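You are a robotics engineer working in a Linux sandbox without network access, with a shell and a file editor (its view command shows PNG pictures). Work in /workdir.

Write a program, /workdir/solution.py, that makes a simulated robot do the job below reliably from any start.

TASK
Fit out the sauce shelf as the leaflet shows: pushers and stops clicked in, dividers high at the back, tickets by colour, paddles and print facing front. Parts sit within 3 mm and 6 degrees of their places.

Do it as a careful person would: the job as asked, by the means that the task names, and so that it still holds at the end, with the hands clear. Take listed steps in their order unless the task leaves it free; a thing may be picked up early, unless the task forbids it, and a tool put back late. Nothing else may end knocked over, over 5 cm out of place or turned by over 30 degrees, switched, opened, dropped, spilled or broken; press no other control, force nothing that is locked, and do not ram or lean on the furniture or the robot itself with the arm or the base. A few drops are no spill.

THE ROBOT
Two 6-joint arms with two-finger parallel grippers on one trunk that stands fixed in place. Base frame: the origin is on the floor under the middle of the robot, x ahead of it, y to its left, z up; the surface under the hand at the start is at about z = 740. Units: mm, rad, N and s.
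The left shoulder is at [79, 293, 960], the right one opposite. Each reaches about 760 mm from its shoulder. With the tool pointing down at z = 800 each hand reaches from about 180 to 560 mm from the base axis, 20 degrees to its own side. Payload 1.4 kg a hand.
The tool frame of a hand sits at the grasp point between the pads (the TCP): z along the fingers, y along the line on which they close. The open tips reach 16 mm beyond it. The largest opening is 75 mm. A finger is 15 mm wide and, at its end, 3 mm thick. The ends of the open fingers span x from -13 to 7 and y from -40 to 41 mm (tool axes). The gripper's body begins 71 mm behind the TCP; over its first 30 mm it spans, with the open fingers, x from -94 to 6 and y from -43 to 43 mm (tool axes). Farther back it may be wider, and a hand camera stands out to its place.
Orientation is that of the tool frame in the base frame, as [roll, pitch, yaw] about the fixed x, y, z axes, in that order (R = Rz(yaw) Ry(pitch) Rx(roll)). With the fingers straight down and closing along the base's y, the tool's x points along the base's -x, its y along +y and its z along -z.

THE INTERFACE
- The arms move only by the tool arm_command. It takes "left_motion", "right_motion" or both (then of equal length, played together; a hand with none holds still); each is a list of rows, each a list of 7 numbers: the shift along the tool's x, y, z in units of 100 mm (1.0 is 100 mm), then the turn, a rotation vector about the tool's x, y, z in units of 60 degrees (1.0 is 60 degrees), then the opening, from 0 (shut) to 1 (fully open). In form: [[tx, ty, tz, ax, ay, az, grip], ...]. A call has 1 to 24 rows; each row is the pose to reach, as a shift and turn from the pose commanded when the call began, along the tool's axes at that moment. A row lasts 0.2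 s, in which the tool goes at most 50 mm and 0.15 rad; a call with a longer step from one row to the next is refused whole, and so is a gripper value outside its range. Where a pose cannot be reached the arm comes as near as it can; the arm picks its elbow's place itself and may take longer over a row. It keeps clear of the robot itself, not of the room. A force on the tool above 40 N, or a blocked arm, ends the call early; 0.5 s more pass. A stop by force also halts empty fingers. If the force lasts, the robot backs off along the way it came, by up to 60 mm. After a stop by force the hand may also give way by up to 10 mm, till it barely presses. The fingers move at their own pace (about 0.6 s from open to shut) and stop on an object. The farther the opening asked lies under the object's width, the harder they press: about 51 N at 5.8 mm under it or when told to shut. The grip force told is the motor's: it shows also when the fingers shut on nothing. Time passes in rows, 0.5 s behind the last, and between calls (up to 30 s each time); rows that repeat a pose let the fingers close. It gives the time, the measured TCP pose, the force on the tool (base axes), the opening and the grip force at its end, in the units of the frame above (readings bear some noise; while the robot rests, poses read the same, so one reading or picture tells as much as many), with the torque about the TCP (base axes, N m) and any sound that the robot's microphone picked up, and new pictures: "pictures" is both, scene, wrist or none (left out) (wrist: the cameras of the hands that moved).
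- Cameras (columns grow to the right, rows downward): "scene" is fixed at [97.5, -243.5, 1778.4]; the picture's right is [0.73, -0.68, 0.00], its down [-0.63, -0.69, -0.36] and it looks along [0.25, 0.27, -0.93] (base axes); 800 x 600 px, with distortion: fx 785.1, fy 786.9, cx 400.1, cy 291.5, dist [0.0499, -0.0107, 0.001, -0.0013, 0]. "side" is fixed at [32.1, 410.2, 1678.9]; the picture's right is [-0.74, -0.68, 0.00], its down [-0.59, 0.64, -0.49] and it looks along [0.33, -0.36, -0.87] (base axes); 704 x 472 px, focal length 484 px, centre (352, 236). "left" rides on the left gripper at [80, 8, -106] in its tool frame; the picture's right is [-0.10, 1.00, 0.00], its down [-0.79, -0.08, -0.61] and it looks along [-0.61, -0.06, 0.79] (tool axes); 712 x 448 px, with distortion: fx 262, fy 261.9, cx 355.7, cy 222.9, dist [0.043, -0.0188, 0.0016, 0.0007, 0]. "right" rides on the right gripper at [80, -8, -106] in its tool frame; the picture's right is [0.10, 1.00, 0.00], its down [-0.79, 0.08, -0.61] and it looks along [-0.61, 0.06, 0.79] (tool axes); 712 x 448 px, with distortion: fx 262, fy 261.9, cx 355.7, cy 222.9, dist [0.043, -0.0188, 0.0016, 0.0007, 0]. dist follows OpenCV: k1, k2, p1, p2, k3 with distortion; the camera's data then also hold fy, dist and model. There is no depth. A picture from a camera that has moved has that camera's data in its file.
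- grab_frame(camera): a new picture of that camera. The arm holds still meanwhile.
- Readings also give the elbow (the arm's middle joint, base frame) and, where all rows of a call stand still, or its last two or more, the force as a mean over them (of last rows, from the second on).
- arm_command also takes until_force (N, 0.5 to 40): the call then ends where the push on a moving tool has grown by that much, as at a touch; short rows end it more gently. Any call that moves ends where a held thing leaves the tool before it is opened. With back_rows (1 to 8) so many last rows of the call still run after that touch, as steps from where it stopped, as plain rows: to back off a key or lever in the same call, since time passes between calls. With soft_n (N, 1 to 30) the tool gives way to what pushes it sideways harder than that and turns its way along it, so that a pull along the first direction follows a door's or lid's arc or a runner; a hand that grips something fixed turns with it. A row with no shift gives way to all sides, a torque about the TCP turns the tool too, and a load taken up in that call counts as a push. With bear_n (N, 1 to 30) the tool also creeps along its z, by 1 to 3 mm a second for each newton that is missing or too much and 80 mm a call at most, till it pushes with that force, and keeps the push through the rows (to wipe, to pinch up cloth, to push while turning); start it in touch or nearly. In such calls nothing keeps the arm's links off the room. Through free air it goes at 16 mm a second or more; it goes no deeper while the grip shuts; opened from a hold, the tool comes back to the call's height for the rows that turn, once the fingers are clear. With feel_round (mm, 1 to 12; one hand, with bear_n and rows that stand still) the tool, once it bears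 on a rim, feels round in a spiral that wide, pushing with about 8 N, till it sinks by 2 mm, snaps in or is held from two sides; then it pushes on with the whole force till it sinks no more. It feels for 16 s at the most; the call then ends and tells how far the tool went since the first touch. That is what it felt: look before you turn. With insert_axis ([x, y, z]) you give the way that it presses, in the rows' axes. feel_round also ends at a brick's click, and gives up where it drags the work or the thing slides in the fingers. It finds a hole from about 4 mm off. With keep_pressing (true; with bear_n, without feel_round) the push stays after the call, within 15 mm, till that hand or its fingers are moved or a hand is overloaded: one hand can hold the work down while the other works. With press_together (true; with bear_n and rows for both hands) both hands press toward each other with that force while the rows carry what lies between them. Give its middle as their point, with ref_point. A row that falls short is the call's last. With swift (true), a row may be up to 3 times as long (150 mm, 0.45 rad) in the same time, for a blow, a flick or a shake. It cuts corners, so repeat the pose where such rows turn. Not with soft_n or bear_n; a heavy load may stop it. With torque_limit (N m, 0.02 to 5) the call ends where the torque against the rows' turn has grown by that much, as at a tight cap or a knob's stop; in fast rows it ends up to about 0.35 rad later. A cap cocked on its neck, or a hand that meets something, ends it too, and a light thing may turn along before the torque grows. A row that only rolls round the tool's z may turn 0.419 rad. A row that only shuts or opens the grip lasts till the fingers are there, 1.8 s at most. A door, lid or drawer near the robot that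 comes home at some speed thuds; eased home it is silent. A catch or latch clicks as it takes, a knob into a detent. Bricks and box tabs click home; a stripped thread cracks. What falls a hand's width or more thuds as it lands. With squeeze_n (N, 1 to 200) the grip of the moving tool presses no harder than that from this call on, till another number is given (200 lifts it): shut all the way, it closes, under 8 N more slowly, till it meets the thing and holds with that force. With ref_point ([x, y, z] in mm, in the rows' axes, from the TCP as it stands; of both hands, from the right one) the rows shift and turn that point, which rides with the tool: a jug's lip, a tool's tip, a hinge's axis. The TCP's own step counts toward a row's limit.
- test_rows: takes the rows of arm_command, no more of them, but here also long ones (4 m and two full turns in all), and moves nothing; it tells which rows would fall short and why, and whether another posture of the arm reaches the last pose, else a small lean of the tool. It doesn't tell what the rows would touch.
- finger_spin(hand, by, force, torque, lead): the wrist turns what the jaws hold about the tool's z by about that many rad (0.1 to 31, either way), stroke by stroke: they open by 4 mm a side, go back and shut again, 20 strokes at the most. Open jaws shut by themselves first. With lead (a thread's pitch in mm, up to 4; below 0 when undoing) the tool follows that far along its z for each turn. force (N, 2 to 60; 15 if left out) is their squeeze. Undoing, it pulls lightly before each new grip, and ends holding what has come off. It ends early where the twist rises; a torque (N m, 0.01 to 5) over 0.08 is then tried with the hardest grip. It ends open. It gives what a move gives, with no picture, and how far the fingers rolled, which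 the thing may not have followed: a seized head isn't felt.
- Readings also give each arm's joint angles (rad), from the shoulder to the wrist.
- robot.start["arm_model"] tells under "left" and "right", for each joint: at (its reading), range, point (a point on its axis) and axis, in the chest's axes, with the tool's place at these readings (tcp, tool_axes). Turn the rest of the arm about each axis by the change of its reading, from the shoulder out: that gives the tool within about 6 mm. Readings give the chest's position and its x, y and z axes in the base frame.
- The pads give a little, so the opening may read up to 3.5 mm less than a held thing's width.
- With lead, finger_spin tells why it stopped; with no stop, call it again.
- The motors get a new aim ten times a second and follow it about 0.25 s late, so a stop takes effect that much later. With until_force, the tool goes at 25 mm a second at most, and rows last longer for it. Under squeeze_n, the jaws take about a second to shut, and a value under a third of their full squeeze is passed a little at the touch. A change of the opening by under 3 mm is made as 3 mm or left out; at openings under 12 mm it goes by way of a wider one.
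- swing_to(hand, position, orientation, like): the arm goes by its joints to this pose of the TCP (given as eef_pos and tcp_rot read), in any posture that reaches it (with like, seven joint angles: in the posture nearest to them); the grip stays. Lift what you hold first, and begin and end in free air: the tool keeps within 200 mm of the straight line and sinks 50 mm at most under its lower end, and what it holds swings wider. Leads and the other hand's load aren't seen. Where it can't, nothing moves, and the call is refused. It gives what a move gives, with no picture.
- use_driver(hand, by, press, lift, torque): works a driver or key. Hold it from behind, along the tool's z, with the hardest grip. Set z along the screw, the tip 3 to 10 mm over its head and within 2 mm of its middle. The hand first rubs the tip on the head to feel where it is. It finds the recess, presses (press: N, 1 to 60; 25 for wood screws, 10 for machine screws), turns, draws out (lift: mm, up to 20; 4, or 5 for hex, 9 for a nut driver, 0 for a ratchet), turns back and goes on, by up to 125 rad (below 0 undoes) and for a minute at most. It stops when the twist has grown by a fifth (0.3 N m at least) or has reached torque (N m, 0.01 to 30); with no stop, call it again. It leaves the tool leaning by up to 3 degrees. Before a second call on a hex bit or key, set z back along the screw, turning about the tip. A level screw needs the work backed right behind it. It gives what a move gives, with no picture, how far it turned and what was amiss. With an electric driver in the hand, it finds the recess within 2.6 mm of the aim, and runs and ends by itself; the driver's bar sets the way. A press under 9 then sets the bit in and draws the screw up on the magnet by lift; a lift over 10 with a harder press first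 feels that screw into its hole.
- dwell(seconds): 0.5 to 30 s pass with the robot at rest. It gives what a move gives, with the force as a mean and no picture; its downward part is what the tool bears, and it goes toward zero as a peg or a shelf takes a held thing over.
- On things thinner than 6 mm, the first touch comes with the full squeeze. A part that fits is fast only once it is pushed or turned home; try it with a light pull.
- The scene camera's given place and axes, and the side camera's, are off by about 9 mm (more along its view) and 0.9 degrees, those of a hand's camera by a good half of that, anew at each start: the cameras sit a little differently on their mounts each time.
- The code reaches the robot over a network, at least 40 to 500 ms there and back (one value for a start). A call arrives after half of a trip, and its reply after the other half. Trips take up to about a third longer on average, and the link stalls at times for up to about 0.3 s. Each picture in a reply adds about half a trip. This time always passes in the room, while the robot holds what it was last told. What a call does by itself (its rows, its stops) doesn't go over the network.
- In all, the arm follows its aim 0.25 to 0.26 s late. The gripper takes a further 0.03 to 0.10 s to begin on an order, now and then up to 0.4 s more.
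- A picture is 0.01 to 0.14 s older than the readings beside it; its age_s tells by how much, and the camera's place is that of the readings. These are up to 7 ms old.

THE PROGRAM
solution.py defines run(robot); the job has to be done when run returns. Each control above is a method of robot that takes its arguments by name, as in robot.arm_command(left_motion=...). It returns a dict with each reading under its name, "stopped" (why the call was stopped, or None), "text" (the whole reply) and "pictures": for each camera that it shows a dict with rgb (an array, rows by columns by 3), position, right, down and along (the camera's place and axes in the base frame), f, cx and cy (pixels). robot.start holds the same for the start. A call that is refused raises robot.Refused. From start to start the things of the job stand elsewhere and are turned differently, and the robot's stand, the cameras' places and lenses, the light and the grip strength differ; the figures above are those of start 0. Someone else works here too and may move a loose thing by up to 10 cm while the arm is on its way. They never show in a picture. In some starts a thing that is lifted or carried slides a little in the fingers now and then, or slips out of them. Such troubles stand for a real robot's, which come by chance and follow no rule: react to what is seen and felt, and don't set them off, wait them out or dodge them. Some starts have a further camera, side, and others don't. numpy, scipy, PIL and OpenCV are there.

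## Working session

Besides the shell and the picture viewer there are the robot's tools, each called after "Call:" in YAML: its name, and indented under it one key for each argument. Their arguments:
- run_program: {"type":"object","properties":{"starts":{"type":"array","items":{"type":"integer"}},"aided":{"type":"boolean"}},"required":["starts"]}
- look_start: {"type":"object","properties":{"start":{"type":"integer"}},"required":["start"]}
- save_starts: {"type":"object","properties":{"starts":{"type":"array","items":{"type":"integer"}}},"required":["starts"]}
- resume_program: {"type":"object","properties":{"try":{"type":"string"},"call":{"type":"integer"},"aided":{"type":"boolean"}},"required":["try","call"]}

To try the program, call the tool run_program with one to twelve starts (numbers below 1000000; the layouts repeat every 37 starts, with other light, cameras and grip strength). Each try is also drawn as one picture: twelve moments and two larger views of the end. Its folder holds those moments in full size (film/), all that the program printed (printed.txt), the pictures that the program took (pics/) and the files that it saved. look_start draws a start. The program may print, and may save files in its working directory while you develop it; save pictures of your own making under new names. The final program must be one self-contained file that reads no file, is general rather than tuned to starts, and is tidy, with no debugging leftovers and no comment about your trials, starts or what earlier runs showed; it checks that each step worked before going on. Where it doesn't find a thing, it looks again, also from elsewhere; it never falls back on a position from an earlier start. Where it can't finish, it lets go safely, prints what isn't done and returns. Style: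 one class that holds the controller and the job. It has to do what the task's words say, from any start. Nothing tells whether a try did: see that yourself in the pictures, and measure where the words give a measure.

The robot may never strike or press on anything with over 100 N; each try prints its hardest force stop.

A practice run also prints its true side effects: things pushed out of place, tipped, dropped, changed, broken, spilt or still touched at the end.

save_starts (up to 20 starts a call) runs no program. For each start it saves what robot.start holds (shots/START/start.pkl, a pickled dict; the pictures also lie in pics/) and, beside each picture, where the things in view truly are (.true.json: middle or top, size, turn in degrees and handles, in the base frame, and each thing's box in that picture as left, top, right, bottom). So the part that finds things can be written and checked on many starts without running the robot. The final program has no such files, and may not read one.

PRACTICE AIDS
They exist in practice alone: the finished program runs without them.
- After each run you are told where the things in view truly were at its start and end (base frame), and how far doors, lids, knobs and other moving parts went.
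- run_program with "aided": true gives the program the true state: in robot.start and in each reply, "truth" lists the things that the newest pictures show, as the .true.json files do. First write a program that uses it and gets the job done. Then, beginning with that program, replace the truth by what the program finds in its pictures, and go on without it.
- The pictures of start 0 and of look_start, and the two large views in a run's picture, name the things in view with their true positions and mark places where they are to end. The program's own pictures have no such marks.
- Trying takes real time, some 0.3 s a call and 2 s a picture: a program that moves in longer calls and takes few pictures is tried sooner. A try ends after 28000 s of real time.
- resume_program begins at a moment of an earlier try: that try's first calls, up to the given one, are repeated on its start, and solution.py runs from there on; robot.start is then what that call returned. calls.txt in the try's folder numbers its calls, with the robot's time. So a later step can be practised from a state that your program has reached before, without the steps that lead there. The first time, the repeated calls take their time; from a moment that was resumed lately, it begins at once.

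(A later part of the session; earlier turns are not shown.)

```bash
cd /workdir && sed -n 1,480p solution.py
```

```text
"""Fits out the sauce shelf in the leaflet's order: pushers, stops, dividers, tickets, header.

One Kalman filter holds the errors of both arms, the cameras' mounts and the pose of every thing.
Each picture refines it by fitting the things' outlines to the edges seen.  Lengths are in mm.
"""
import functools
import itertools
from types import SimpleNamespace as Record

import cv2
import numpy as np
from numpy.linalg import inv, norm
from scipy.spatial import ConvexHull
from scipy.spatial.transform import Rotation


# ---------------------------------------------------------------- poses

def pose(x=0., y=0., z=0., yaw=0., pitch=0., roll=0.):
    """A 4x4 pose from a place and angles in degrees."""
    T = np.eye(4)
    T[:3, :3] = Rotation.from_euler("xyz", [roll, pitch, yaw], degrees=True).as_matrix()
    T[:3, 3] = x, y, z
    return T


def tool_pose(x, y, z, yaw=0., pitch=0.):
    """A hand that points down and, by pitch, ahead; its camera is behind it."""
    return pose(x, y, z, yaw, 180 - pitch)


def step_pose(step):
    """The pose that a small step (a shift and a rotation vector, made together) leads to."""
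    turn = np.array(step[3:], float)
    T = np.eye(4)
    T[:3, :3] = cv2.Rodrigues(turn)[0]
    T[:3, 3] = cv2.Rodrigues(turn / 2)[0] @ step[:3]
    return T


def pose_step(T):
    turn = Rotation.from_matrix(T[:3, :3]).as_rotvec()
    return np.r_[T[:3, 3] @ cv2.Rodrigues(turn / 2)[0], turn]


def adjoint(T):
    """Turns a small step in the frame T into the same step in T's parent frame."""
    A = np.zeros((6, 6))
    A[:3, :3] = A[3:, 3:] = T[:3, :3]
    A[:3, 3:] = np.cross(T[:3, 3], T[:3, :3].T).T
    return A


def carry(T, points):
    return np.asarray(points, float) @ T[:3, :3].T + T[:3, 3]


def unit(v):
    return v / (norm(v, axis=-1, keepdims=True) + 1e-9)


def spread(x, y, z, roll, pitch, yaw):
    """The covariance of a pose from its deviations in mm and degrees."""
    return np.diag(np.r_[x, y, z, np.radians([roll, pitch, yaw])] ** 2)


def seen_from(T, cov):
    """A covariance of steps in a frame, as one of steps in the frame T that lies in it."""
    return adjoint(inv(T)) @ cov @ adjoint(inv(T)).T


def on_table(T, shift, turn):
    """The covariance of the pose T of a thing that may have slid and turned on a level surface."""
    return seen_from(pose(*-T[:3, 3]) @ T, spread(shift, shift, .05, .02, .02, turn))


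def in_hand(T, shift, turn):
    """The covariance of the pose T of a thing that may have slid and turned between the pads."""
    return seen_from(T, spread(shift, .1, shift, .1, turn, .1))


# ---------------------------------------------------------------- arm kinematics

STIFFNESS = np.array([80., 80., 80., 10., 10., 10.])       # of the joints' servos, N m / rad
FRICTION = np.array([4.5, 15., 11., 10., 6., 6.]) / 1000   # how far from its aim a joint can stick, rad
TRAIL = np.array([2.5, 14., 8., 6., 6., 5.]) / 1000       # how far behind its aim it comes to rest, rad
LINK_MASSES = (0., 1.4, .9, .45, .4, .7)                   # kg
JOINT_AXES = np.eye(3)[[2, 1, 1, 1, 0, 2]]


def arm_chain(model, chest):
    """Link lengths and joint ranges of an arm, with all angles zero when it points straight up."""
    moving = [i for i, axis in enumerate(model["axis"]) if norm(axis) > .5]
    points, axes, at, ranges = (np.array(model[key])[moving] for key in ("point", "axis", "at", "range"))
    tool = pose(*np.add(model["tcp"], chest))
    tool[:3, :3] = Rotation.from_matrix(np.transpose(model["tool_axes"])).as_matrix()
    points = points + chest
    wrist = points[5] + axes[5] * ((points[4] - points[5]) @ axes[5])
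    links = np.zeros((6, 3))
    links[0, 0] = norm((points[1] - points[0])[:2])
    links[1:4, 2] = norm(np.diff([*points[1:4], wrist], axis=0), axis=1)
    links[5] = (tool[:3, 3] - wrist) @ tool[:3, :3]
    chain = Record(origin=np.r_[points[0, :2], points[1, 2]], links=links)
    q = joint_angles(chain, tool)
    sense = np.sign((forward(chain, q)[1][3:].T * axes).sum(1))
    chain.low, chain.high = np.sort(q[:, None] + sense[:, None] * (ranges - at[:, None])).T
    chain.low[2] = max(chain.low[2], .1)
    return chain


def forward(chain, q):
    """The tool's pose, the joints' twists (6x6) and the torques that gravity puts on the joints."""
    T, origins, axes = pose(*chain.origin), [chain.origin], []
    for axis, angle, link in zip(JOINT_AXES, q, chain.links):
        axes.append(T[:3, :3] @ axis)
        T[:3, :3] = T[:3, :3] @ cv2.Rodrigues(axis * angle)[0]
        T[:3, 3] += T[:3, :3] @ link
        origins.append(T[:3, 3].copy())
    origins = np.array(origins)
    twists = np.c_[np.cross(origins[:6], axes), axes].T
    weights = np.outer(LINK_MASSES, [0, 0, -9.81e-3])
    loads = np.c_[weights, np.cross((origins[:6] + origins[1:]) / 2, weights)]
    return T, twists, np.tril(loads @ twists).sum(0)


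def joint_angles(chain, T, straightest=1.):
    """The joint angles, elbow up, for one tool pose or many; out of reach the elbow is nearly straight."""
    R = T[..., :3, :3]
    x, y, z = np.moveaxis(T[..., :3, 3] - R @ chain.links[5] - chain.origin, -1, 0)
    upper, fore, last = chain.links[1:4, 2]
    swing = np.arctan2(y, x)
    cos, sin = np.cos(swing)[..., None], np.sin(swing)[..., None]
    ahead, aside, up = cos * R[..., 0, :] + sin * R[..., 1, :], cos * R[..., 1, :] - sin * R[..., 0, :], R[..., 2, :]
    lean = np.arctan2(ahead[..., 2], up[..., 2]) % (2 * np.pi)
    hinge = np.cos(lean)[..., None] * ahead - np.sin(lean)[..., None] * up
    out, rise = np.hypot(x, y) - chain.links[0, 0] - last * np.sin(lean), z - last * np.cos(lean)
    elbow = np.arccos(np.clip((out ** 2 + rise ** 2 - upper ** 2 - fore ** 2) / (2 * upper * fore), -1, straightest))
    shoulder = np.arctan2(out, rise) - np.arctan2(fore * np.sin(elbow), upper + fore * np.cos(elbow))
    return np.stack([swing, shoulder, elbow, lean - shoulder - elbow, -np.arcsin(np.clip(aside[..., 2], -1, 1)),
                     np.arctan2(-hinge[..., 1], hinge[..., 0])], -1)


# ---------------------------------------------------------------- shapes

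TABLE_Z = 740.
COLOURS = dict(table=(80, 110, 95), white=(225, 220, 205), wood=(205, 165, 105), clear=(200, 200, 215),
               black=(40, 42, 50), steel=(150, 155, 170), slot=(70, 60, 45), blue=(30, 60, 140),
               red=(200, 45, 45), green=(50, 150, 60), yellow=(215, 185, 30), shade=(120, 90, 60),
               label=(215, 215, 230), room=(190, 190, 190))
LANES = dict(yellow=-88, green=0, red=88)
DIVIDER_ROWS = (-132, -44, 44, 132)
PRINT = dict(ticket=([-2.5], range(-16, 17), range(27, 33)), header=([-5], range(-64, 65, 4), range(95, 106, 2)))
SHELF_REACH, SHELF_TRAVEL = 395., (-100., 36.)
MOST_MOVES, MOST_MISHAPS, MOST_REPEATS = 100, 16, 3
FULL_GAP, GRASP_PLAY, RELEASE_PLAY = 75., 13., 8.


def solid(corners, colour, radius=0., spacing=2.5):
    """A convex body: its bounding planes, and points along its edges, which may be rounded."""
    corners = np.array(corners, float)
    hull = ConvexHull(corners)
    planes = np.unique(hull.equations.round(6), axis=0)
    touches = np.abs(corners @ planes[:, :3].T + planes[:, 3]) < 1e-3
    edges = []
    for a, b in itertools.combinations(range(len(corners)), 2):
        faces, along = planes[touches[a] & touches[b], :3], corners[b] - corners[a]
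        length = norm(along) - 2 * max(radius, .7)
        if len(faces) == 2 and length > 0:
            count = int(length / spacing) + 1
            points = corners[a] + along / 2 + np.outer((np.arange(count) + .5) / count - .5, unit(along) * length)
            edges.append(np.c_[points, np.tile([*unit(along), *faces.ravel(), radius], (count, 1))])
    return Record(corners=corners, planes=planes, edges=edges, colour=np.array(COLOURS[colour], float),
                  volume=hull.volume, centre=corners.mean(0), size=norm(corners - corners.mean(0), axis=1).max(),
                  finish=(colour, radius, spacing))


def box(xs, ys, zs, colour, radius=0., spacing=2.5):
    return solid(list(itertools.product(xs, ys, zs)), colour, radius, spacing)


def span(middle, width):
    return middle - width / 2, middle + width / 2


def shape(traced, untraced=(), by_hue=False):
    """Joins solids to a shape. The edges of the traced ones are sought in pictures, by hue alone if told so."""
    edges = [(number, edge) for number, body in enumerate(traced) for edge in body.edges]
    table = np.vstack([np.c_[edge, np.tile([number, line], (len(edge), 1))]
                       for line, (number, edge) in enumerate(edges)])
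    solids = [*traced, *untraced]
    middle = np.average([body.centre for body in solids], 0, [body.volume for body in solids])
    return Record(solids=solids, traced=traced, untraced=untraced, middle=middle, by_hue=by_hue, held=None, loose=None,
                  corners=np.vstack([body.corners for body in solids]), points=table[:, :3], along=table[:, 3:6],
                  faces=table[:, 6:12].reshape(-1, 2, 3), radius=table[:, 12:13], owner=table[:, 13].astype(int),
                  line=table[:, 14].astype(int))


def joined(form, addition, T):
    """A shape with another one added to it at the pose T."""
    traced, untraced = ([solid(carry(T, body.corners), *body.finish) for body in bodies]
                        for bodies in (addition.traced, addition.untraced))
    return shape([*form.traced, *traced], [*form.untraced, *untraced])


def shelf_shape():
    """Like every part's frame, the shelf's has x toward the back, y to the left and its origin at the foot."""
    solids = [box((-115, 115), (-150, 150), (1.5, 10), "white", .7, 5),
              box((-115, -70), (-150, 150), (6, 22), "white", 0, 4),
              box((78, 115), (-150, 150), (6, 22), "white", 0, 4)]
    slots = [(x, y, 20.8, 5.8) for x in (-93, 93) for y in DIVIDER_ROWS] + [(101, y, 10.8, 10.8) for y in (-88, 88)]
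    studs = []
    for colour, y in LANES.items():
        solids.append(box((-70, 78), span(y, 40.2), (10, 14), colour, 1.1, 4))
        studs.append(box(span(48, 14), span(y, 14), (12, 24), "steel", 1.5))
        slots += [(-79, y, 5.8, 60.8), (-106, y, 5.8, 56.8)]
    return shape(solids + [box(span(x, a), span(y, b), (22, 22.02), "slot") for x, y, a, b in slots], studs)


def rack_shape(length, width):
    sides = span(0, length), span(0, width)
    return shape([box(*sides, (11.8, 12), "wood", 0, 4)], [box(*sides, (0, 11.8), "shade")])


def pusher_shape():
    coil = [(-1 + 12 * np.cos(a), y, 29 + 12 * np.sin(a)) for a in np.arange(10) * np.pi / 5 for y in (-11, 11)]
    return shape([box((-22, -17), (-26, 26), (0, 58), "black", 2, 1.5),
                  box((-19, 17), (-17, 17), (0, 16), "black", .3, 1.5),
                  box((-19, 12), (12, 17), (13, 44), "black", 2, 1.5),
                  box((-19, 12), (-17, -12), (13, 44), "black", 2, 1.5)], [solid(coil, "steel")])


def post(x, y, length, width, height, colour, radius):
    """An upright with a bevelled foot."""
    return solid([(a, b, z) for z, bevel in ((0, 3), (1.5, 0), (height, 0))
                  for a in span(x, length - bevel) for b in span(y, width - bevel)], colour, radius, 1.5)


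def stop_shape():
    return shape([post(0, 0, 5, 60, 52, "clear", .8)])


def ticket_shape(colour):
    """In the hand, its top lies in the shade of the fingers, and its price box is traced instead."""
    form = shape([post(0, 0, 5, 56, 36, colour, .8)], by_hue=True)
    price = box((-2.55, -2.5), span(0, 26.9), (14.4, 23.6), "label", 0, 1.2)
    top = box(span(0, 5), span(0, 56), (26, 36), colour)
    form.held = shape([post(0, 0, 5, 56, 28, colour, .8), price], [top], by_hue=True)
    return form


def divider_shape():
    profile = ((-104, 11), (104, 11), (104, 68), (53, 68), (-104, 40))
    return shape([solid([(x, y, z) for x, z in profile for y in (-2.5, 2.5)], "clear", 1)]
                 + [post(x, 0, 20, 5, 13, "clear", .7) for x in (-93, 93)])


def header_shape():
    """Lying in its own shade on the table, it is best told by its hue."""
    form = shape([box((-5, 5), (-100, 100), (79, 120), "blue", 2)]
                 + [post(0, y, 10, 10, 85, "blue", 1.2) for y in (-88, 88)])
    form.loose = shape(form.solids, by_hue=True)
    return form


@functools.lru_cache(maxsize=None)
def hand_shape(gap, sense):
    """The gripper in its tool frame: two fingers, each with a root and a toothed bar, and the body."""
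    sections = ((14.5, -9.2, 0, 2.8), (-8, -27.6, .7, 5.8), (-49.5, -60.2, 2, 21.9))     # z, back, inner, outer
    fingers = [solid([(x, side * (gap / 2 + y), z) for z, back, *ys in piece for x in (back, 6.5) for y in ys],
                     "black", 0, 1.5) for side in (-1, 1) for piece in (sections[:2], sections[1:])]
    rest = [box((-94, 6), (-43, 43), (-200, -71), "black")]
    for side, xs in ((sense, (-25, -10)), (-sense, (-78, -63))):
        rest += [box((-78, 0), side * np.add(gap / 2, (2, 25)), (-72, -49), "black"),
                 box(xs, side * np.add(gap / 2, (-42, 2)), (-72, -56), "black")]
    return shape(fingers, rest)


def ahead_of_robot(points):
    """How far points stay ahead of the robot's mounting plate and, above it, of the arms' bases."""
    return (points[:, 0] - np.interp(points[:, 2], (860, 875), (160, 140))).min()


def stances(form, step):
    """The poses in which a shape lies firmly on the plane z = 0, turned in steps of so many degrees."""
    poses = []
    for plane in np.unique(ConvexHull(form.corners).equations.round(6), axis=0):
        T = pose(pitch=np.degrees(np.arcsin(plane[0])), roll=np.degrees(np.arctan2(-plane[1], -plane[2])))
        corners = carry(T, form.corners - form.middle)
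        height = -corners[:, 2].min()
        if -ConvexHull(corners[corners[:, 2] < .01 - height, :2]).equations[:, 2].max() > .3 * height:
            poses += [pose(z=height, yaw=yaw) @ T @ pose(*-form.middle) for yaw in range(0, 360, step)]
    return poses


def filling(form, count, random):
    """Random points inside a shape."""
    points = random.uniform(form.corners.min(0), form.corners.max(0), (6 * count, 3))
    return np.array([point for point in points if distance(form.solids, point[None]) < 0][:count])


def contours(form, ways, count):
    """A shape's outline as seen along each of the ways: points round its middle, and their outward directions."""
    found = []
    for way in ways:
        eye, outward = form.middle - 260 * way, np.cross(form.along, way)
        outward *= np.sign((outward * form.faces.sum(1)).sum(1, keepdims=True))
        free = np.isinf(cast([(form, np.eye(4), .1)], eye, form.points + .4 * unit(outward) - eye)[0])
        length = np.cumsum(free * norm(outward, axis=1))
        some = np.searchsorted(length, (np.arange(count) + .5) / count * length[-1])
        found.append([form.points[some] - form.middle, unit(outward[some])])
    return np.array(found)


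def entry(body, eye, rays, grow=0.):
    """Where the rays (eye + t * ray) enter a solid: t, or infinity for those that miss it."""
    room = -(body.planes[:, :3] @ eye + body.planes[:, 3] - grow)
    rate = rays @ body.planes[:, :3].T + 1e-12
    t = room / rate
    near, far = np.where(rate < 0, t, 0).max(1), np.where(rate > 0, t, np.inf).min(1)
    return np.where((near < far) & (far > 0), near, np.inf)


def cast(placed, eye, rays):
    """Depth and colour along rays through (shape, pose, growth) triples; the table lies behind them."""
    depth, colour = np.full(len(rays), np.inf), np.tile(np.array(COLOURS["table"], float), (len(rays), 1))
    for form, T, grow in placed:
        start, local = carry(inv(T), eye), rays @ T[:3, :3]
        heading = unit(local)
        for body in form.solids:
            to = body.centre - start
            near = np.flatnonzero(to @ to - (heading @ to) ** 2 < (body.size + 2 * abs(grow)) ** 2)
            if len(near):
                t = entry(body, start, local[near], grow)
                first = t < depth[near]
                depth[near[first]], colour[near[first]] = t[first], body.colour
    return depth, colour


def distance(solids, points):
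    """About how far the nearest of the points lies outside the solids."""
    return min((points @ body.planes[:, :3].T + body.planes[:, 3]).max(1).min() for body in solids)


def separation(solids, form, T):
    """About how far a shape at the pose T is from the solids."""
    return min(distance(solids, carry(T, np.vstack([form.points[::2], form.corners]))),
               distance(form.solids, carry(inv(T), np.vstack([body.corners for body in solids]))))


def tightness(room):
    """The cost of working with so little room."""
    return (6 / min(room, 6)) ** 2 - 1 if room > .5 else np.inf


# ---------------------------------------------------------------- pictures

RAYS = np.dstack([*np.mgrid[-170:171, -110:111] / 130, np.ones((341, 221))])


def project(view, points):
    """Pixels of points that are given in the camera's frame."""
    xy = points[..., :2] / np.maximum(points[..., 2:], 1e-3)
    r2 = np.minimum((xy ** 2).sum(-1, keepdims=True), 3.2)
    k1, k2, p1, p2 = view.dist[:4]
    bent = xy * (1 + k1 * r2 + k2 * r2 ** 2 + 2 * np.clip(xy, -2, 2) @ [[p2], [p1]]) + r2 * [p2, p1]
    return np.clip(bent * view.focal + view.centre, -9999, 9999)


def in_frame(view, pixels):
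    return ((pixels > 4) & (pixels < np.array(view.image.shape[1::-1]) - 5)).all(-1)


def sample(image, pixels):
    return cv2.remap(image, pixels.astype(np.float32), None, cv2.INTER_LINEAR, borderMode=cv2.BORDER_REPLICATE)


def along_rays(grid, points):
    """What a grid with an entry for each of the RAYS has toward points in the camera's frame."""
    return sample(grid, 130 * points[..., 1::-1] / np.maximum(points[..., 2:], 1) + (110, 170))


def trace(view, rim, T):
    """An outline's pixels and outward normals, and how a step of its pose moves it along them."""
    pixels = project(view, carry(T, rim.points))
    slope = np.stack([project(view, carry(T, rim.points + .01 * e)) - pixels for e in np.eye(3)], 2) / .01
    normals = unit(np.einsum("nij,nj->ni", slope, rim.along)) @ [[0, 1], [-1, 0]]
    normals *= np.sign(np.einsum("ni,nij,nj->n", normals, slope, rim.outward))[:, None]
    rate = np.einsum("ni,nij->nj", normals, slope)
    grain = np.maximum(1, norm(rate, axis=1, keepdims=True) / 3)        # very near edges count in coarser pixels
    return pixels, normals * grain, np.c_[rate, np.cross(rim.points, rate)] / grain


def seek_edges(view, rim, pixels, normals, reach):
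    """Offset and strength of the expected change of colour along each normal."""
    steps = np.arange(-reach - 1.5, reach + 1.51, .5)
    lines = pixels[:, None] + normals[:, None] * steps[:, None]
    aside = (normals @ [[0, 1], [-1, 0]])[:, None]
    profile = np.einsum("nsc,nc->ns", sum(sample(view.image, lines + k * aside) for k in (-1, 0, 1)) / 3, rim.contrast)
    fall, steps = (profile[:, :-4] - profile[:, 4:]) / 2, steps[3:-3]
    fall[rim.faint] = np.maximum(fall, -.6 * fall)[rim.faint]
    peaks = np.where((fall[:, 1:-1] >= fall[:, :-2]) & (fall[:, 1:-1] > fall[:, 2:]), fall[:, 1:-1], 0).clip(0)
    rows, best = np.arange(len(pixels)), (np.sqrt(peaks) * np.exp(-.5 * (steps / reach) ** 2)).argmax(1)
    a, b, c = (fall[rows, best + k] for k in range(3))
    return steps[best] + np.clip((a - c) / np.minimum(a - 2 * b + c, -1e-6), -1, 1) / 4, peaks[rows, best]


def tone(colour):
    """Colours on a scale on which hue counts more than brightness."""
    colour = np.log(colour + 25, dtype=np.float32)
    return colour - .65 * colour.mean(-1, keepdims=True)


def likeness(ground, model, mask):
    """The correlation of a masked model with a picture at every shift."""
    mask = mask / mask.sum()
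    model = model - np.tensordot(mask, model, 2)

    def mean(image, weights):
        return cv2.matchTemplate(np.ascontiguousarray(image), weights, cv2.TM_CCORR)

    variance = mean((ground ** 2).sum(2), mask) - sum(mean(ground[..., c], mask) ** 2 for c in range(3))
    power = np.tensordot(mask, model ** 2, 2).sum()
    return mean(ground, model * mask[..., None]) / np.sqrt((variance.clip(0) + .15 * power) * power)


def distinct(matches, thing, shift, turn):
    """Drops each (score, pose) that lies within shift and turn of a better one."""
    kept = []
    for score, T in matches:
        if all(norm(carry(T - U, thing.shape.middle)) > shift or norm(pose_step(inv(U) @ T)[3:]) > turn
               for _, U in kept):
            kept.append((score, T))
        if len(kept) == 8:
            break
    return kept


# ---------------------------------------------------------------- how the parts are held and seated

def grasps(*holds):
    """Tool poses in a part's frame, all round each hold: (place of the pads, axis they close along, width, cost)."""
    across = dict(x=pose(yaw=90), y=pose(), z=pose(roll=90))
    return [Record(T=pose(*place) @ across[axis] @ tool_pose(0, 0, 0, turn, pitch) @ pose(3, 0, -3),
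                   width=width, cost=cost, by_tips=False)
            for place, axis, width, cost in holds for turn in (0, 180) for pitch in np.arange(-180, 180, 7.5)]


def nips(facing, *holds):
    """Tool poses that come at a plate's faces and take its edges by the fingertips: (place, spin, width) each."""
    return [Record(T=pose(*place, facing + side, 90) @ pose(yaw=spin + turn, z=-abs(tilt) / 8)
                   @ pose(pitch=tilt) @ pose(1.4, 0, -14.5), width=width, cost=abs(tilt) / 10, by_tips=True)
            for place, spin, width in holds for side in (0, 180) for turn in (0, 180) for tilt in range(-36, 37, 12)]


KINDS = dict(
    pusher=Record(depth=10, clicks=True, feet=[(0, -15, 0), (0, 15, 0)], wiggle=.7,
                  grasps=grasps(((4, 0, 36), "y", 34, 0), ((-19.5, 0, 48), "y", 52, 1), ((-20, 0, 29), "y", 52, 6),
                                *(((-5, y, 33), "x", 34, 6) for y in (-12, 12)),
                                *(((0, y, 22), "z", 44, 7) for y in (-13, 13)),
                                *(((-19.5, y, 29), "z", 58, 6) for y in (-18, 18))),
                  nips=grasps(*(((-19.5, y, 57), "x", 5, 6) for y in (-22, 22)))),
    stop=Record(depth=12, clicks=True, feet=[(0, -30, 0), (0, 30, 0)], wiggle=.7,
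                grasps=grasps(((0, 0, 42), "y", 60, 0)),
                nips=nips(0, ((0, 0, 12), 0, 60), *(((0, y, 26), 90, 52) for y in (-16, 0, 16)))),
    ticket=Record(depth=12, clicks=False, feet=[(0, -28, 0), (0, 28, 0)], wiggle=.7,
                  grasps=grasps(((-2, 0, 33), "y", 56, 0)),
                  nips=nips(0, ((0, 0, 7), 0, 56), *(((0, y, 18), 90, 36) for y in (-14, 0, 14)))),
    divider=Record(depth=11, clicks=False, feet=[(-93, 0, 0), (93, 0, 0)], wiggle=1.1,
                   grasps=grasps(((10, 0, 50), "y", 5, 0), ((38, 0, 57), "y", 5, .3), ((-35, 0, 42), "y", 5, .6),
                                 ((15, 0, 56), "y", 5, 1)),
                   nips=nips(90, *(((x, 0, (low + high) / 2), 90, high - low) for x, low, high in (
                       (-93, 0, 43.2), (-70, 11, 47.3), (-45, 11, 51.8), (10, 11, 61.6), (68, 11, 68))))),
    header=Record(depth=12, clicks=False, feet=[(0, -88, 0), (0, 88, 0)], wiggle=1.1,
                  grasps=grasps(*(((0, y, 108), "x", 10, abs(y) / 50) for y in range(-75, 76, 25))),
                  nips=nips(0, *(((0, y, 99.5), 90, 41) for y in (-50, 0, 50)))))


def in_seat(part):
    """The covariance of the pose of a part in its seat, where it may stand high or lean about its feet."""
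    hinge = np.r_[0, 0, 0, unit(np.array(KINDS[part.name].feet[1]))]
```

```bash
cd /workdir && sed -n 480,900p solution.py
```

```text
    hinge = np.r_[0, 0, 0, unit(np.array(KINDS[part.name].feet[1]))]
    return spread(.4, .4, 1.5, .8, .8, .4) + np.outer(hinge, hinge) * np.radians(3) ** 2


class ShelfFitter:
    """The controller and the job."""

    def __init__(self, robot):
        self.robot, self.reading = robot, robot.start
        self.cov = np.zeros((0, 0))
        self.frames, self.drawn, self.inspected, self.mishaps = [], 0., False, 0
        self.table, self.step, self.move = np.zeros((1, 3)), None, None
        self.random = np.random.default_rng(0)
        self.left, self.right = self.arms = [self.new_arm("left", 1), self.new_arm("right", -1)]
        self.cameras = {name: self.new_frame(name, T=self.camera_pose(picture), cov=spread(10, 10, 15, 1, 1, 1))
                        for name, picture in robot.start["pictures"].items() if name in ("scene", "side")}
        self.shelf = self.new_frame("shelf", shelf_shape())
        self.small_rack = self.new_frame("rack", rack_shape(156.8, 184.8))
        self.long_rack = self.new_frame("rack", rack_shape(230.4, 210.4))
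        self.pushers = [self.new_frame("pusher", pusher_shape()) for _ in LANES]
        self.stops = [self.new_part("stop", stop_shape(), self.small_rack, pose(x, 48)) for x in (-60, 0, 60)]
        self.tickets = [self.new_part("ticket", ticket_shape(colour), self.small_rack, pose(x, -48))
                        for x, colour in ((0, "red"), (60, "green"), (-60, "yellow"))]
        self.dividers = [self.new_part("divider", divider_shape(), self.long_rack, pose(0, y, 1))
                         for y in (-84, -42, 0, 42)]
        self.header = self.new_part("header", header_shape(), self.long_rack, pose(0, 88, yaw=90))
        self.holders = [self.shelf, self.small_rack, self.long_rack]
        self.parts = [*self.pushers, *self.stops, *self.dividers, *self.tickets, self.header]
        lanes = LANES["red"], LANES["green"], LANES["yellow"]
        self.steps = [Record(parts=parts, goal=goal, fitted=None, faulty=False, repeats=0) for parts, goal in (
            *((self.pushers, pose(48, y, 14)) for y in lanes),
            *((self.stops, pose(-79, y, 10)) for y in lanes),
            *((self.dividers, pose(0, y, 11)) for y in DIVIDER_ROWS),
            *(([ticket], pose(-106, y, 10)) for ticket, y in zip(self.tickets, lanes)),
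            ([self.header], pose(101, 0, 10)))]

    # ------------------------------------------------------------ the filter

    def new_states(self, cov):
        first = len(self.cov)
        self.cov = np.pad(self.cov, (0, len(cov)))
        self.cov[first:, first:] = cov
        return slice(first, len(self.cov))

    def new_frame(self, name, form=None, parent=None, T=None, cov=np.zeros((6, 6))):
        """Something with an uncertain pose T in its parent's frame; T is None until it has been found."""
        self.frames.append(Record(states=self.new_states(cov), name=name, shape=form, whole=None, parent=parent, T=T,
                                  last=None, arm=None, doubted=False, clicked=False, shunned=[]))
        return self.frames[-1]

    def new_part(self, name, form, rack, T):
        return self.new_frame(name, form, rack, T, spread(.4, .4, .2, 1, 1, .5))

    def new_arm(self, side, sense):
        """An arm's joints are each off by an offset, a flex under load, some play and a rest that drifts."""
        arm = Record(side=side, sense=sense, load=None, calibrated=False, gap=FULL_GAP,
                     chain=arm_chain(self.reading["arm_model"][side], self.reading["chest position"]),
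                     errors=np.zeros((4, 6)), bias=np.zeros(6), drift=np.array([1.2, 1.2, 1.2, 2.5, 2.5, 3]) / 1000)
        arm.errors[1:3] = np.array([[1, 1, 1, 12, 12, 12], [2, .5, .5, 1, 2, 2]]) / 1000
        deviations = np.r_[20, 20, 20, 60, 60, 60, .5, .5, .5, 6, 6, 6, 1, 1, 1, 2, 2, 2, arm.drift * 1000] / 1000
        arm.states = self.new_states(np.diag(deviations ** 2))
        arm.q = arm.aim = joint_angles(arm.chain, self.read_pose(arm))
        arm.base = self.new_frame("base", T=pose(*arm.chain.origin), cov=spread(4, 4, 6, .6, .6, .1))
        arm.hand = self.new_frame("hand", hand_shape(arm.gap, sense), arm.base, np.eye(4))
        arm.hand.arm = arm
        mount = inv(self.read_pose(arm)) @ self.camera_pose(self.reading["pictures"][side])
        arm.camera = self.new_frame(side, None, arm.hand, mount, spread(4, 4, 6, .5, .5, .5))
        arm.housing = box(*mount[:3, 3:] + [(-18, 22), (-22, 22), (-25, 15)], "black")
        return arm

    def read_pose(self, arm):
        roll, pitch, yaw = np.degrees(self.reading[arm.side + "_tcp_rot"])
        return pose(*self.reading[arm.side + "_eef_pos"], yaw, pitch, roll)

    @staticmethod
    def camera_pose(picture):
        T = pose(*picture["position"])
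        T[:3, :3] = Rotation.from_matrix(np.transpose([picture[k] for k in ("right", "down", "along")])).as_matrix()
        return T

    @staticmethod
    def causes(arm, q, lead):
        """What each of a joint's four errors is multiplied by, at q with the aim ahead of it by lead."""
        torque = forward(arm.chain, q)[2] - STIFFNESS * lead
        return np.array([np.ones(6), torque, np.clip(torque / STIFFNESS / FRICTION, -1, 1), np.ones(6)])

    def linearise(self, frame):
        """A frame's pose in the room, and the step that an error of each state would give it."""
        if frame is None:
            return np.eye(4), np.zeros((6, len(self.cov)))
        T, slope = self.linearise(frame.parent)
        if frame.arm:
            arm = frame.arm
            causes = self.causes(arm, arm.q, arm.aim - arm.bias - arm.q)
            tool, twists, _ = forward(arm.chain, arm.q + (causes * arm.errors).sum(0))
            T = T @ pose(*-arm.chain.origin)
            slope[:, arm.states] = np.tile(adjoint(T) @ twists, 4) * causes.ravel()
            T = T @ tool
        T = T @ frame.T
        slope[:, frame.states] = adjoint(T)
        return T, slope

    def relation(self, frame, other):
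        """A frame's pose in another's, and its slope by the states, as steps in the frame itself."""
        (T, slope), (U, other_slope) = self.linearise(frame), self.linearise(other)
        return inv(U) @ T, adjoint(inv(T)) @ (slope - other_slope)

    def where(self, frame, other=None):
        if other is None and not frame.arm:
            return self.where(frame.parent) @ frame.T if frame.parent else frame.T
        return self.relation(frame, other)[0]

    def correct(self, slope, weight, pull, noise):
        """Takes in a measured step, given by its information matrix and vector and by further noise."""
        gain = self.cov @ slope.T @ inv(np.eye(6) + weight @ (slope @ self.cov @ slope.T + noise))
        change = gain @ pull
        self.cov -= gain @ weight @ slope @ self.cov
        self.cov = (self.cov + self.cov.T) / 2
        for arm in self.arms:
            arm.errors += change[arm.states].reshape(4, 6)
        for frame in self.frames:
            if frame.T is not None:
                frame.T = frame.T @ step_pose(change[frame.states])

    def loosen(self, frame, cov):
        self.cov[frame.states, frame.states] += cov

    def put(self, frame, parent, T, cov=np.zeros((6, 6))):
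        """Forgets what was known of a frame and sets it anew."""
        frame.parent, frame.T = parent, T
        self.cov[frame.states] = self.cov[:, frame.states] = 0
        self.loosen(frame, cov)

    def hand_to(self, frame, parent, cov):
        """From now on the frame rides on another parent."""
        frame.T, slope = self.relation(frame, parent)
        frame.parent = parent
        change = np.eye(len(self.cov))
        change[frame.states] = slope
        self.cov = change @ self.cov @ change.T
        self.loosen(frame, cov)

    def take_reading(self, reading):
        self.reading = reading
        for arm in self.arms:
            if arm.load and "snap" in str(reading.get("heard")):
                arm.load.clicked = True
            q = joint_angles(arm.chain, self.read_pose(arm))
            keep = np.exp(-np.abs(q - arm.q) / .3 - norm(q - arm.q) / 1.5 - .01)
            rest = np.arange(arm.states.stop - 6, arm.states.stop)
            self.cov[rest] *= keep[:, None]
            self.cov[:, rest] *= keep
            self.cov[rest, rest] += (1 - keep ** 2) * arm.drift ** 2
            arm.errors[3] *= keep
            arm.q = q

    def known(self, frame):
        return frame is None or frame.T is not None and self.known(frame.parent)

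    def held(self, thing):
        return any(arm.load is thing for arm in self.arms)

    def fitted(self):
        return [step.fitted for step in self.steps if step.fitted]

    def things(self):
        return [frame for frame in self.frames if frame.shape and not frame.arm and self.known(frame)]

    # ------------------------------------------------------------ seeing

    def snap(self, camera):
        """A new picture, taken once the arms have come to rest."""
        self.take_reading(self.robot.dwell(seconds=.5))
        reading = self.robot.grab_frame(camera=camera.name)
        for arm in self.arms:
            arm.hand.shape = hand_shape(self.reading[arm.side + "_finger_gap"], arm.sense)
        return self.view_of(camera, reading["pictures"][camera.name])

    def view_of(self, camera, picture):
        return Record(camera=camera, T=self.where(camera),
                      hands=[(arm.hand.shape, self.where(arm.hand, camera)) for arm in self.arms],
                      image=cv2.GaussianBlur(picture["rgb"].astype(np.float32), (0, 0), .6),
                      focal=(picture["f"], picture.get("fy", picture["f"])), centre=(picture["cx"], picture["cy"]),
                      dist=picture.get("dist", np.zeros(5)))

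    def scenery(self, view, thing):
        """All other things, in the camera's frame."""
        return [hand for hand in view.hands if not thing.arm] + [
            (other.shape, inv(view.T) @ self.where(other)) for other in self.things()
            if other is not thing and not (thing.whole and other in self.fitted())]

    def form_of(self, thing):
        """The shape by which a thing is best recognised where it is now."""
        return (self.held(thing) and thing.shape.held or not thing.parent and thing.shape.loose
                or thing.whole or thing.shape)

    def outline(self, view, form, T, scenery):
        """The points of a shape's outline that the camera should see, and the change of colour at each."""
        eye = inv(T)[:3, 3]
        rays, pixels = unit(form.points - eye), project(view, carry(T, form.points))
        on = np.flatnonzero((np.einsum("nfi,ni->nf", form.faces, rays).prod(1) < 0) & in_frame(view, pixels))
        on = on[np.unique(np.c_[form.line[on], pixels[on] // 1.5], axis=0, return_index=True)[1]]
        faces, radius = form.faces[on], form.radius[on]
        outward = unit(np.cross(form.along[on], rays[on]))
        outward *= np.sign((outward * faces.sum(1)).sum(1, keepdims=True))
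        points = form.points[on] + radius * (outward - faces.sum(1) / (1 + faces.prod(1).sum(1, keepdims=True)))
        pixel = norm(points - eye, axis=1, keepdims=True) / view.focal[0]
        depth, _ = cast([(form, T, -.15)] + [(*other, 1.5) for other in scenery], np.zeros(3),
                        carry(T, form.points[on]))
        beside = carry(T, form.points[on] + 2 * pixel * outward)
        beyond, behind = cast([(form, T, 0)] + [(*other, 0) for other in scenery], np.zeros(3), beside)
        unknown = np.isinf(beyond) & ~self.hits_table(view, beside, 55)
        behind[unknown] = COLOURS["room"]
        own = np.array([body.colour for body in form.solids])[form.owner[on]]
        faint = norm(own - behind, axis=1) < 45
        contrast = unit(np.where(faint[:, None], 1, own - behind - form.by_hue * (own - behind).mean(1)[:, None]))
        seen = (depth >= 1) & (~faint | (own == COLOURS["clear"]).all(1))
        return Record(points=points[seen], along=form.along[on][seen], outward=outward[seen],
                      line=form.line[on][seen], contrast=contrast[seen], faint=faint[seen],
                      say=np.where(faint | unknown | (behind == COLOURS["steel"]).all(1), .35, 1)[seen])

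    def off_table(self, points):
        """How far points lie outside the part of the table on which the things stood at first."""
        return (points[:, :2] @ self.table[:, :2].T + self.table[:, 2]).max(1)

    def hits_table(self, view, rays, margin):
        rays = rays @ view.T[:3, :3].T
        return self.off_table(view.T[:3, 3] + rays * (view.T[2, 3] - TABLE_Z) / np.maximum(-rays[:, 2:], 1e-3)) < margin

    def guesses(self, view, rim, T, cov, blur):
        """A few steps, within cov, that bring the outline near to edges of the picture."""
        some = self.random.permutation(len(rim.points))[:160]
        points, normals = rim.points[some], trace(view, rim, T)[1][some]
        slope = np.array([carry(T @ step_pose(1e-4 * e) - T, points) for e in np.eye(6)]) / 1e-4
        root, kept, scale = np.linalg.cholesky(cov), np.zeros((1, 6)), 1.2
        for _ in range(4):
            width = np.clip(blur * scale / 4, 1, 6)
            image = cv2.GaussianBlur(view.image, (0, 0), width * .7)
            draws = np.vstack([kept, kept[self.random.integers(len(kept), size=1200)]
                               + scale * self.random.normal(size=(1200, 6))])
            moved = project(view, carry(T, points) + np.tensordot(draws @ root.T, slope, 1))
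            fall = ((sample(image, moved - width * normals) - sample(image, moved + width * normals))
                    * rim.contrast[some]).sum(2)
            score = np.tanh(np.where(rim.faint[some], np.abs(fall), fall) / 30).mean(1) - .003 * (draws ** 2).sum(1)
            kept, scale = draws[np.argsort(-score)[:25]], scale * .45
        return kept[[0, 4, 12]] @ root.T

    def refine(self, view, form, T, cov, scenery, step, reaches):
        """Fits the outline to the edges by least squares, starting from the pose T moved by step."""
        fit = Record(step=step, share=0., count=0)
        for turn, reach in enumerate(reaches):
            if turn % 2 == 0:
                fit.rim = self.outline(view, form, T @ step_pose(fit.step), scenery)
            if len(fit.rim.points) < 15:
                return Record(step=step, share=0., count=0)
            pixels, normals, rate = trace(view, fit.rim, T @ step_pose(fit.step))
            offset, strength = seek_edges(view, fit.rim, pixels, normals, reach)
            wanted, miss = offset + rate @ fit.step, offset
            for width in (reach, reach / 2, reach / 3, reach / 3):
                trust = np.clip(strength / 8 - .2, 0, 1) / (1 + (miss / width) ** 2) ** 2
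                shared = .2 ** 2 + (.12 * norm(rate[:, :3], axis=1)) ** 2       # the error common to an edge
                weights = trust / (.4 ** 2 + np.bincount(fit.rim.line, trust)[fit.rim.line] * shared / 2)
                fit.weight, fit.pull = rate.T * weights @ rate, rate.T * weights @ wanted
                fit.step = np.linalg.solve(inv(cov) + fit.weight, fit.pull)
                miss = wanted - rate @ fit.step
            fit.good = (np.abs(miss) < np.maximum(1.1, .4 * norm(rate[:, :3], axis=1))) & (strength > 3)
            fit.share, fit.count = np.average(fit.good, weights=fit.rim.say), len(miss)
        return fit

    def best_fit(self, view, thing, noise=spread(.1, .1, .1, .06, .06, .06)):
        """Fits a thing near where it is expected; None if too little of it is in view."""
        (T, slope), form = self.relation(thing, view.camera), self.form_of(thing)
        cov, scenery = slope @ self.cov @ slope.T + noise, self.scenery(view, thing)
        rim = self.outline(view, form, T, scenery)
        if len(rim.points) < 25:
            return None
        rate = trace(view, rim, T)[2]
        blur = np.sqrt(np.quantile(((rate @ cov) * rate).sum(1), .7))
        steps = [np.zeros(6), *(self.guesses(view, rim, T, cov, blur) if blur > 2 else ())]
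        fits = [self.refine(view, form, T, cov, scenery, step, (6, 4, 3, 2.5)) for step in steps]
        fits.append(self.refine(view, form, T, cov, scenery, np.zeros(6), (2, 2.5)))
        for fit in fits:
            fit.slope, fit.noise = slope, noise
            fit.share *= min(2 * fit.count / len(rim.points), 1) * (fit.step @ inv(cov) @ fit.step < 60)
        return max(fits, key=lambda fit: fit.share)

    def accept(self, view, fit, least=.7):
        """Takes a fit into the filter if the picture bears out that share of its outline."""
        if fit is None or fit.share < least:
            return False
        self.correct(fit.slope, fit.weight, fit.pull, fit.noise)
        view.T = self.where(view.camera)
        view.hands = [(arm.hand.shape, self.where(arm.hand, view.camera)) for arm in self.arms]
        return True

    def observe(self, view, thing, least=.7):
        return self.accept(view, self.best_fit(view, thing), least)

    def matches(self, view, placed, stances, centre, reach, grain, count=1):
        """Where on the table, within reach of centre, the picture looks like the shapes: (score, pose) pairs."""
        eye, foot = view.T[:3, 3], pose(*centre, TABLE_Z)
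        corners = np.vstack([carry(foot @ stance @ T, form.corners) for stance in stances for form, T in placed])
        level = corners[:, 2].mean()
        shadows = eye + (corners - eye) * (level - eye[2]) / (corners[:, 2:] - eye[2])
        half, shifts = int(np.abs(shadows[:, :2] - centre).max() / grain) + 6, int(reach / grain)

        def grid(n):
            xy = np.moveaxis(np.mgrid[-n:n + 1, -n:n + 1], 0, 2) * grain + centre
            return np.dstack([xy, np.full(xy.shape[:2], level)])

        rays = carry(inv(view.T), grid(half + shifts))
        pixels = project(view, rays)
        seen = in_frame(view, pixels)
        seen[seen] = cast([(*hand, 4) for hand in view.hands], np.zeros(3), rays[seen])[0] > 1
        if not seen.any():
            return []
        ground = tone(sample(view.image, pixels))
        ground[~seen] = np.median(ground[seen], axis=0)
        found = []
        for stance in stances:
            depth, colour = cast([(form, foot @ stance @ T, 0) for form, T in placed], eye,
                                 grid(half).reshape(-1, 3) - eye)
            mask = cv2.dilate(np.isfinite(depth).reshape(2 * half + 1, -1).astype(np.float32), np.ones((9, 9)))
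            model = cv2.GaussianBlur(tone(colour).reshape(*mask.shape, 3), (0, 0), .8)
            score = likeness(ground, model, mask)
            for _ in range(count):
                row, column = np.unravel_index(score.argmax(), score.shape)
                shift = pose((row - shifts) * grain, (column - shifts) * grain)
                found.append((score[row, column], shift @ foot @ stance))
                cv2.circle(score, (int(column), int(row)), int(40 / grain), -1, -1)
        return found

    def vacant(self, thing, T, margin):
        """Whether a thing at T would have its middle clear of the robot and, by margin, of all known things."""
        middle = carry(T, [thing.shape.middle])
        return ahead_of_robot(middle) > 15 and all(
            distance(other.shape.solids, carry(inv(self.where(other)), middle)) > margin - 7 * (other in self.holders)
            for other in self.things())

    def search(self, views, thing, centre, reach):
        """Seeks a thing on the table, as far as reach tiles ahead and aside from centre; all views have to agree."""
        self.put(thing, None, None)
        placed = [(thing.shape, np.eye(4))] + [(part.shape, part.T) for part in self.parts if part.parent is thing]
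        if thing.name in ("shelf", "rack"):
            grain, rough = 3, [pose(yaw=yaw) for yaw in (-14, 0, 14)]
            fine = [pose(yaw=yaw) for yaw in range(-20, 21, 5)]
        else:
            grain, rough, fine = 2, stances(thing.shape, 120), stances(thing.shape, 15)

        def ranked(poses, spots, *how):
            found = [match for view in views for at in spots for match in self.matches(view, placed, poses, at, *how)]
            return ((score, T) for score, T in sorted(found, key=lambda match: -match[0]) if self.vacant(thing, T, 15))

        best, tiles = (0, None), np.array(list(itertools.product(*(range(-n, n + 1) for n in reach)))) * 176 + centre
        for _, guess in distinct(ranked(rough, tiles, 88, 4, 2), thing, 35, 4)[:5]:
            for score, T in distinct(ranked(fine, [carry(guess, thing.shape.middle)[:2]], 24, grain), thing, 35, .35):
                share = self.agreement(views, thing, T, placed[1:]) if score > .4 else 0
                if share > .7 and share + score / 2 > best[0]:
                    best = share + score / 2, T
            if best[0] > 1.15:
                break
        if best[0]:
            self.put(thing, None, best[1], on_table(best[1], 5, 7))
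        return bool(best[0])

    def agreement(self, views, thing, T, load=()):
        """The share of a thing's outline that the views show, if it stands at about T with a load of placed shapes."""
        cov = on_table(T, 4, 6) + spread(2, 2, 2, .5, .5, .5)
        fits = [self.refine(view, self.form_of(thing), inv(view.T) @ T, cov,
                            self.scenery(view, thing) + [(form, inv(view.T) @ T @ U) for form, U in load],
                            np.zeros(6), (8, 5, 3, 2.5)) for view in views]
        shares = [fit.share for fit in fits if fit.count > 45]
        return np.mean(shares) if len(shares) >= min(2, len(views)) else 0.

    def evidence(self, view, part):
        """A grid of rays, each with how much more it shows the part than the scenery, and the scenery's depth."""
        pixels = project(view, RAYS)
        seen, rays = tone(sample(view.image, pixels)).reshape(-1, 3), RAYS.reshape(-1, 3)
        depth, colour = cast([(*other, 1) for other in self.scenery(view, part)], np.zeros(3), rays)
        sure = in_frame(view, pixels).ravel() & (np.isfinite(depth) | self.hits_table(view, rays, 50))
        expected = tone(colour)
        for shade in np.unique(colour[sure], axis=0):
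            same = sure & (colour == shade).all(1)
            expected[same] = np.median(seen[same], axis=0)
        own = tone(part.shape.solids[0].colour) + np.median((expected - tone(colour))[sure], axis=0)
        if part.name in ("ticket", "header"):
            sure = in_frame(view, pixels).ravel()
        odds = np.tanh((norm(seen - expected, axis=1) - norm(seen - own, axis=1)) / .15).clip(-.7) * sure
        odds = cv2.morphologyEx(odds.reshape(RAYS.shape[:2]), cv2.MORPH_CLOSE, np.ones((5, 5)))
        return np.dstack([odds, depth.clip(0, 9999).reshape(odds.shape)]).astype(np.float32)

    def cover(self, view, evidence, points, turns, middles):
        """How much evidence a part, given by points round its middle, covers in each of many poses."""
        middles, turns = carry(inv(view.T), middles), view.T[:3, :3].T @ turns.as_matrix()
        area = np.abs(np.einsum("ni,nij->nj", unit(middles), turns)) @ unit(1 / points.std(0))
        points = points @ turns.transpose(0, 2, 1) + middles[:, None]
        found = along_rays(evidence, points)
        return area * (found[..., 0] * (points[..., 2] < found[..., 1] + 4)).mean(1)

    def evolve(self, form, rate, turns, middles, cells):
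        """Improves the best pose of each cell by ever smaller random steps: (score, pose) pairs, the best first."""
        order, points = np.argsort(-rate(turns, middles)), filling(form, 90, self.random)
        kept = np.resize(order[np.sort(np.unique(cells[order], axis=0, return_index=True)[1])], 80)
        levers = 1.7 * np.sqrt(points.var(0).sum() - points.var(0))
        for number, scale in enumerate(np.geomspace(6, .7, 24)):
            steps = self.random.normal(0, scale, (2400, 6)) * (np.arange(2400) % 30 > 0)[:, None]
            if number == 6:                 # the worst poses make way for the best ones, turned over
                kept[-24:] = np.tile(kept[:8], 3)
                steps[-720:, 3:] += np.diag(np.pi * levers).repeat(240, 0)
            turns = turns[kept.repeat(30)] * Rotation.from_rotvec(steps[:, 3:] / levers)
            middles = middles[kept.repeat(30)] + steps[:, :3]
            scores = rate(turns, middles)
            kept = scores.reshape(80, 30).argmax(1) + 30 * np.arange(80)
            kept = kept[np.argsort(-scores[kept])]
        return [(scores[k], pose(*middles[k]) @ step_pose(np.r_[0, 0, 0, turns[k].as_rotvec()]) @ pose(*-form.middle))
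                for k in kept]

    def landings(self, views, part, centre):
        """Scored poses near centre in which a fallen plate explains the views, or has come straight down."""
        form, hinge, count = part.shape, unit(np.array(KINDS[part.name].feet[1])), 30000
        maps, points = [self.evidence(view, part) for view in views], filling(form, 90, self.random) - form.middle
```

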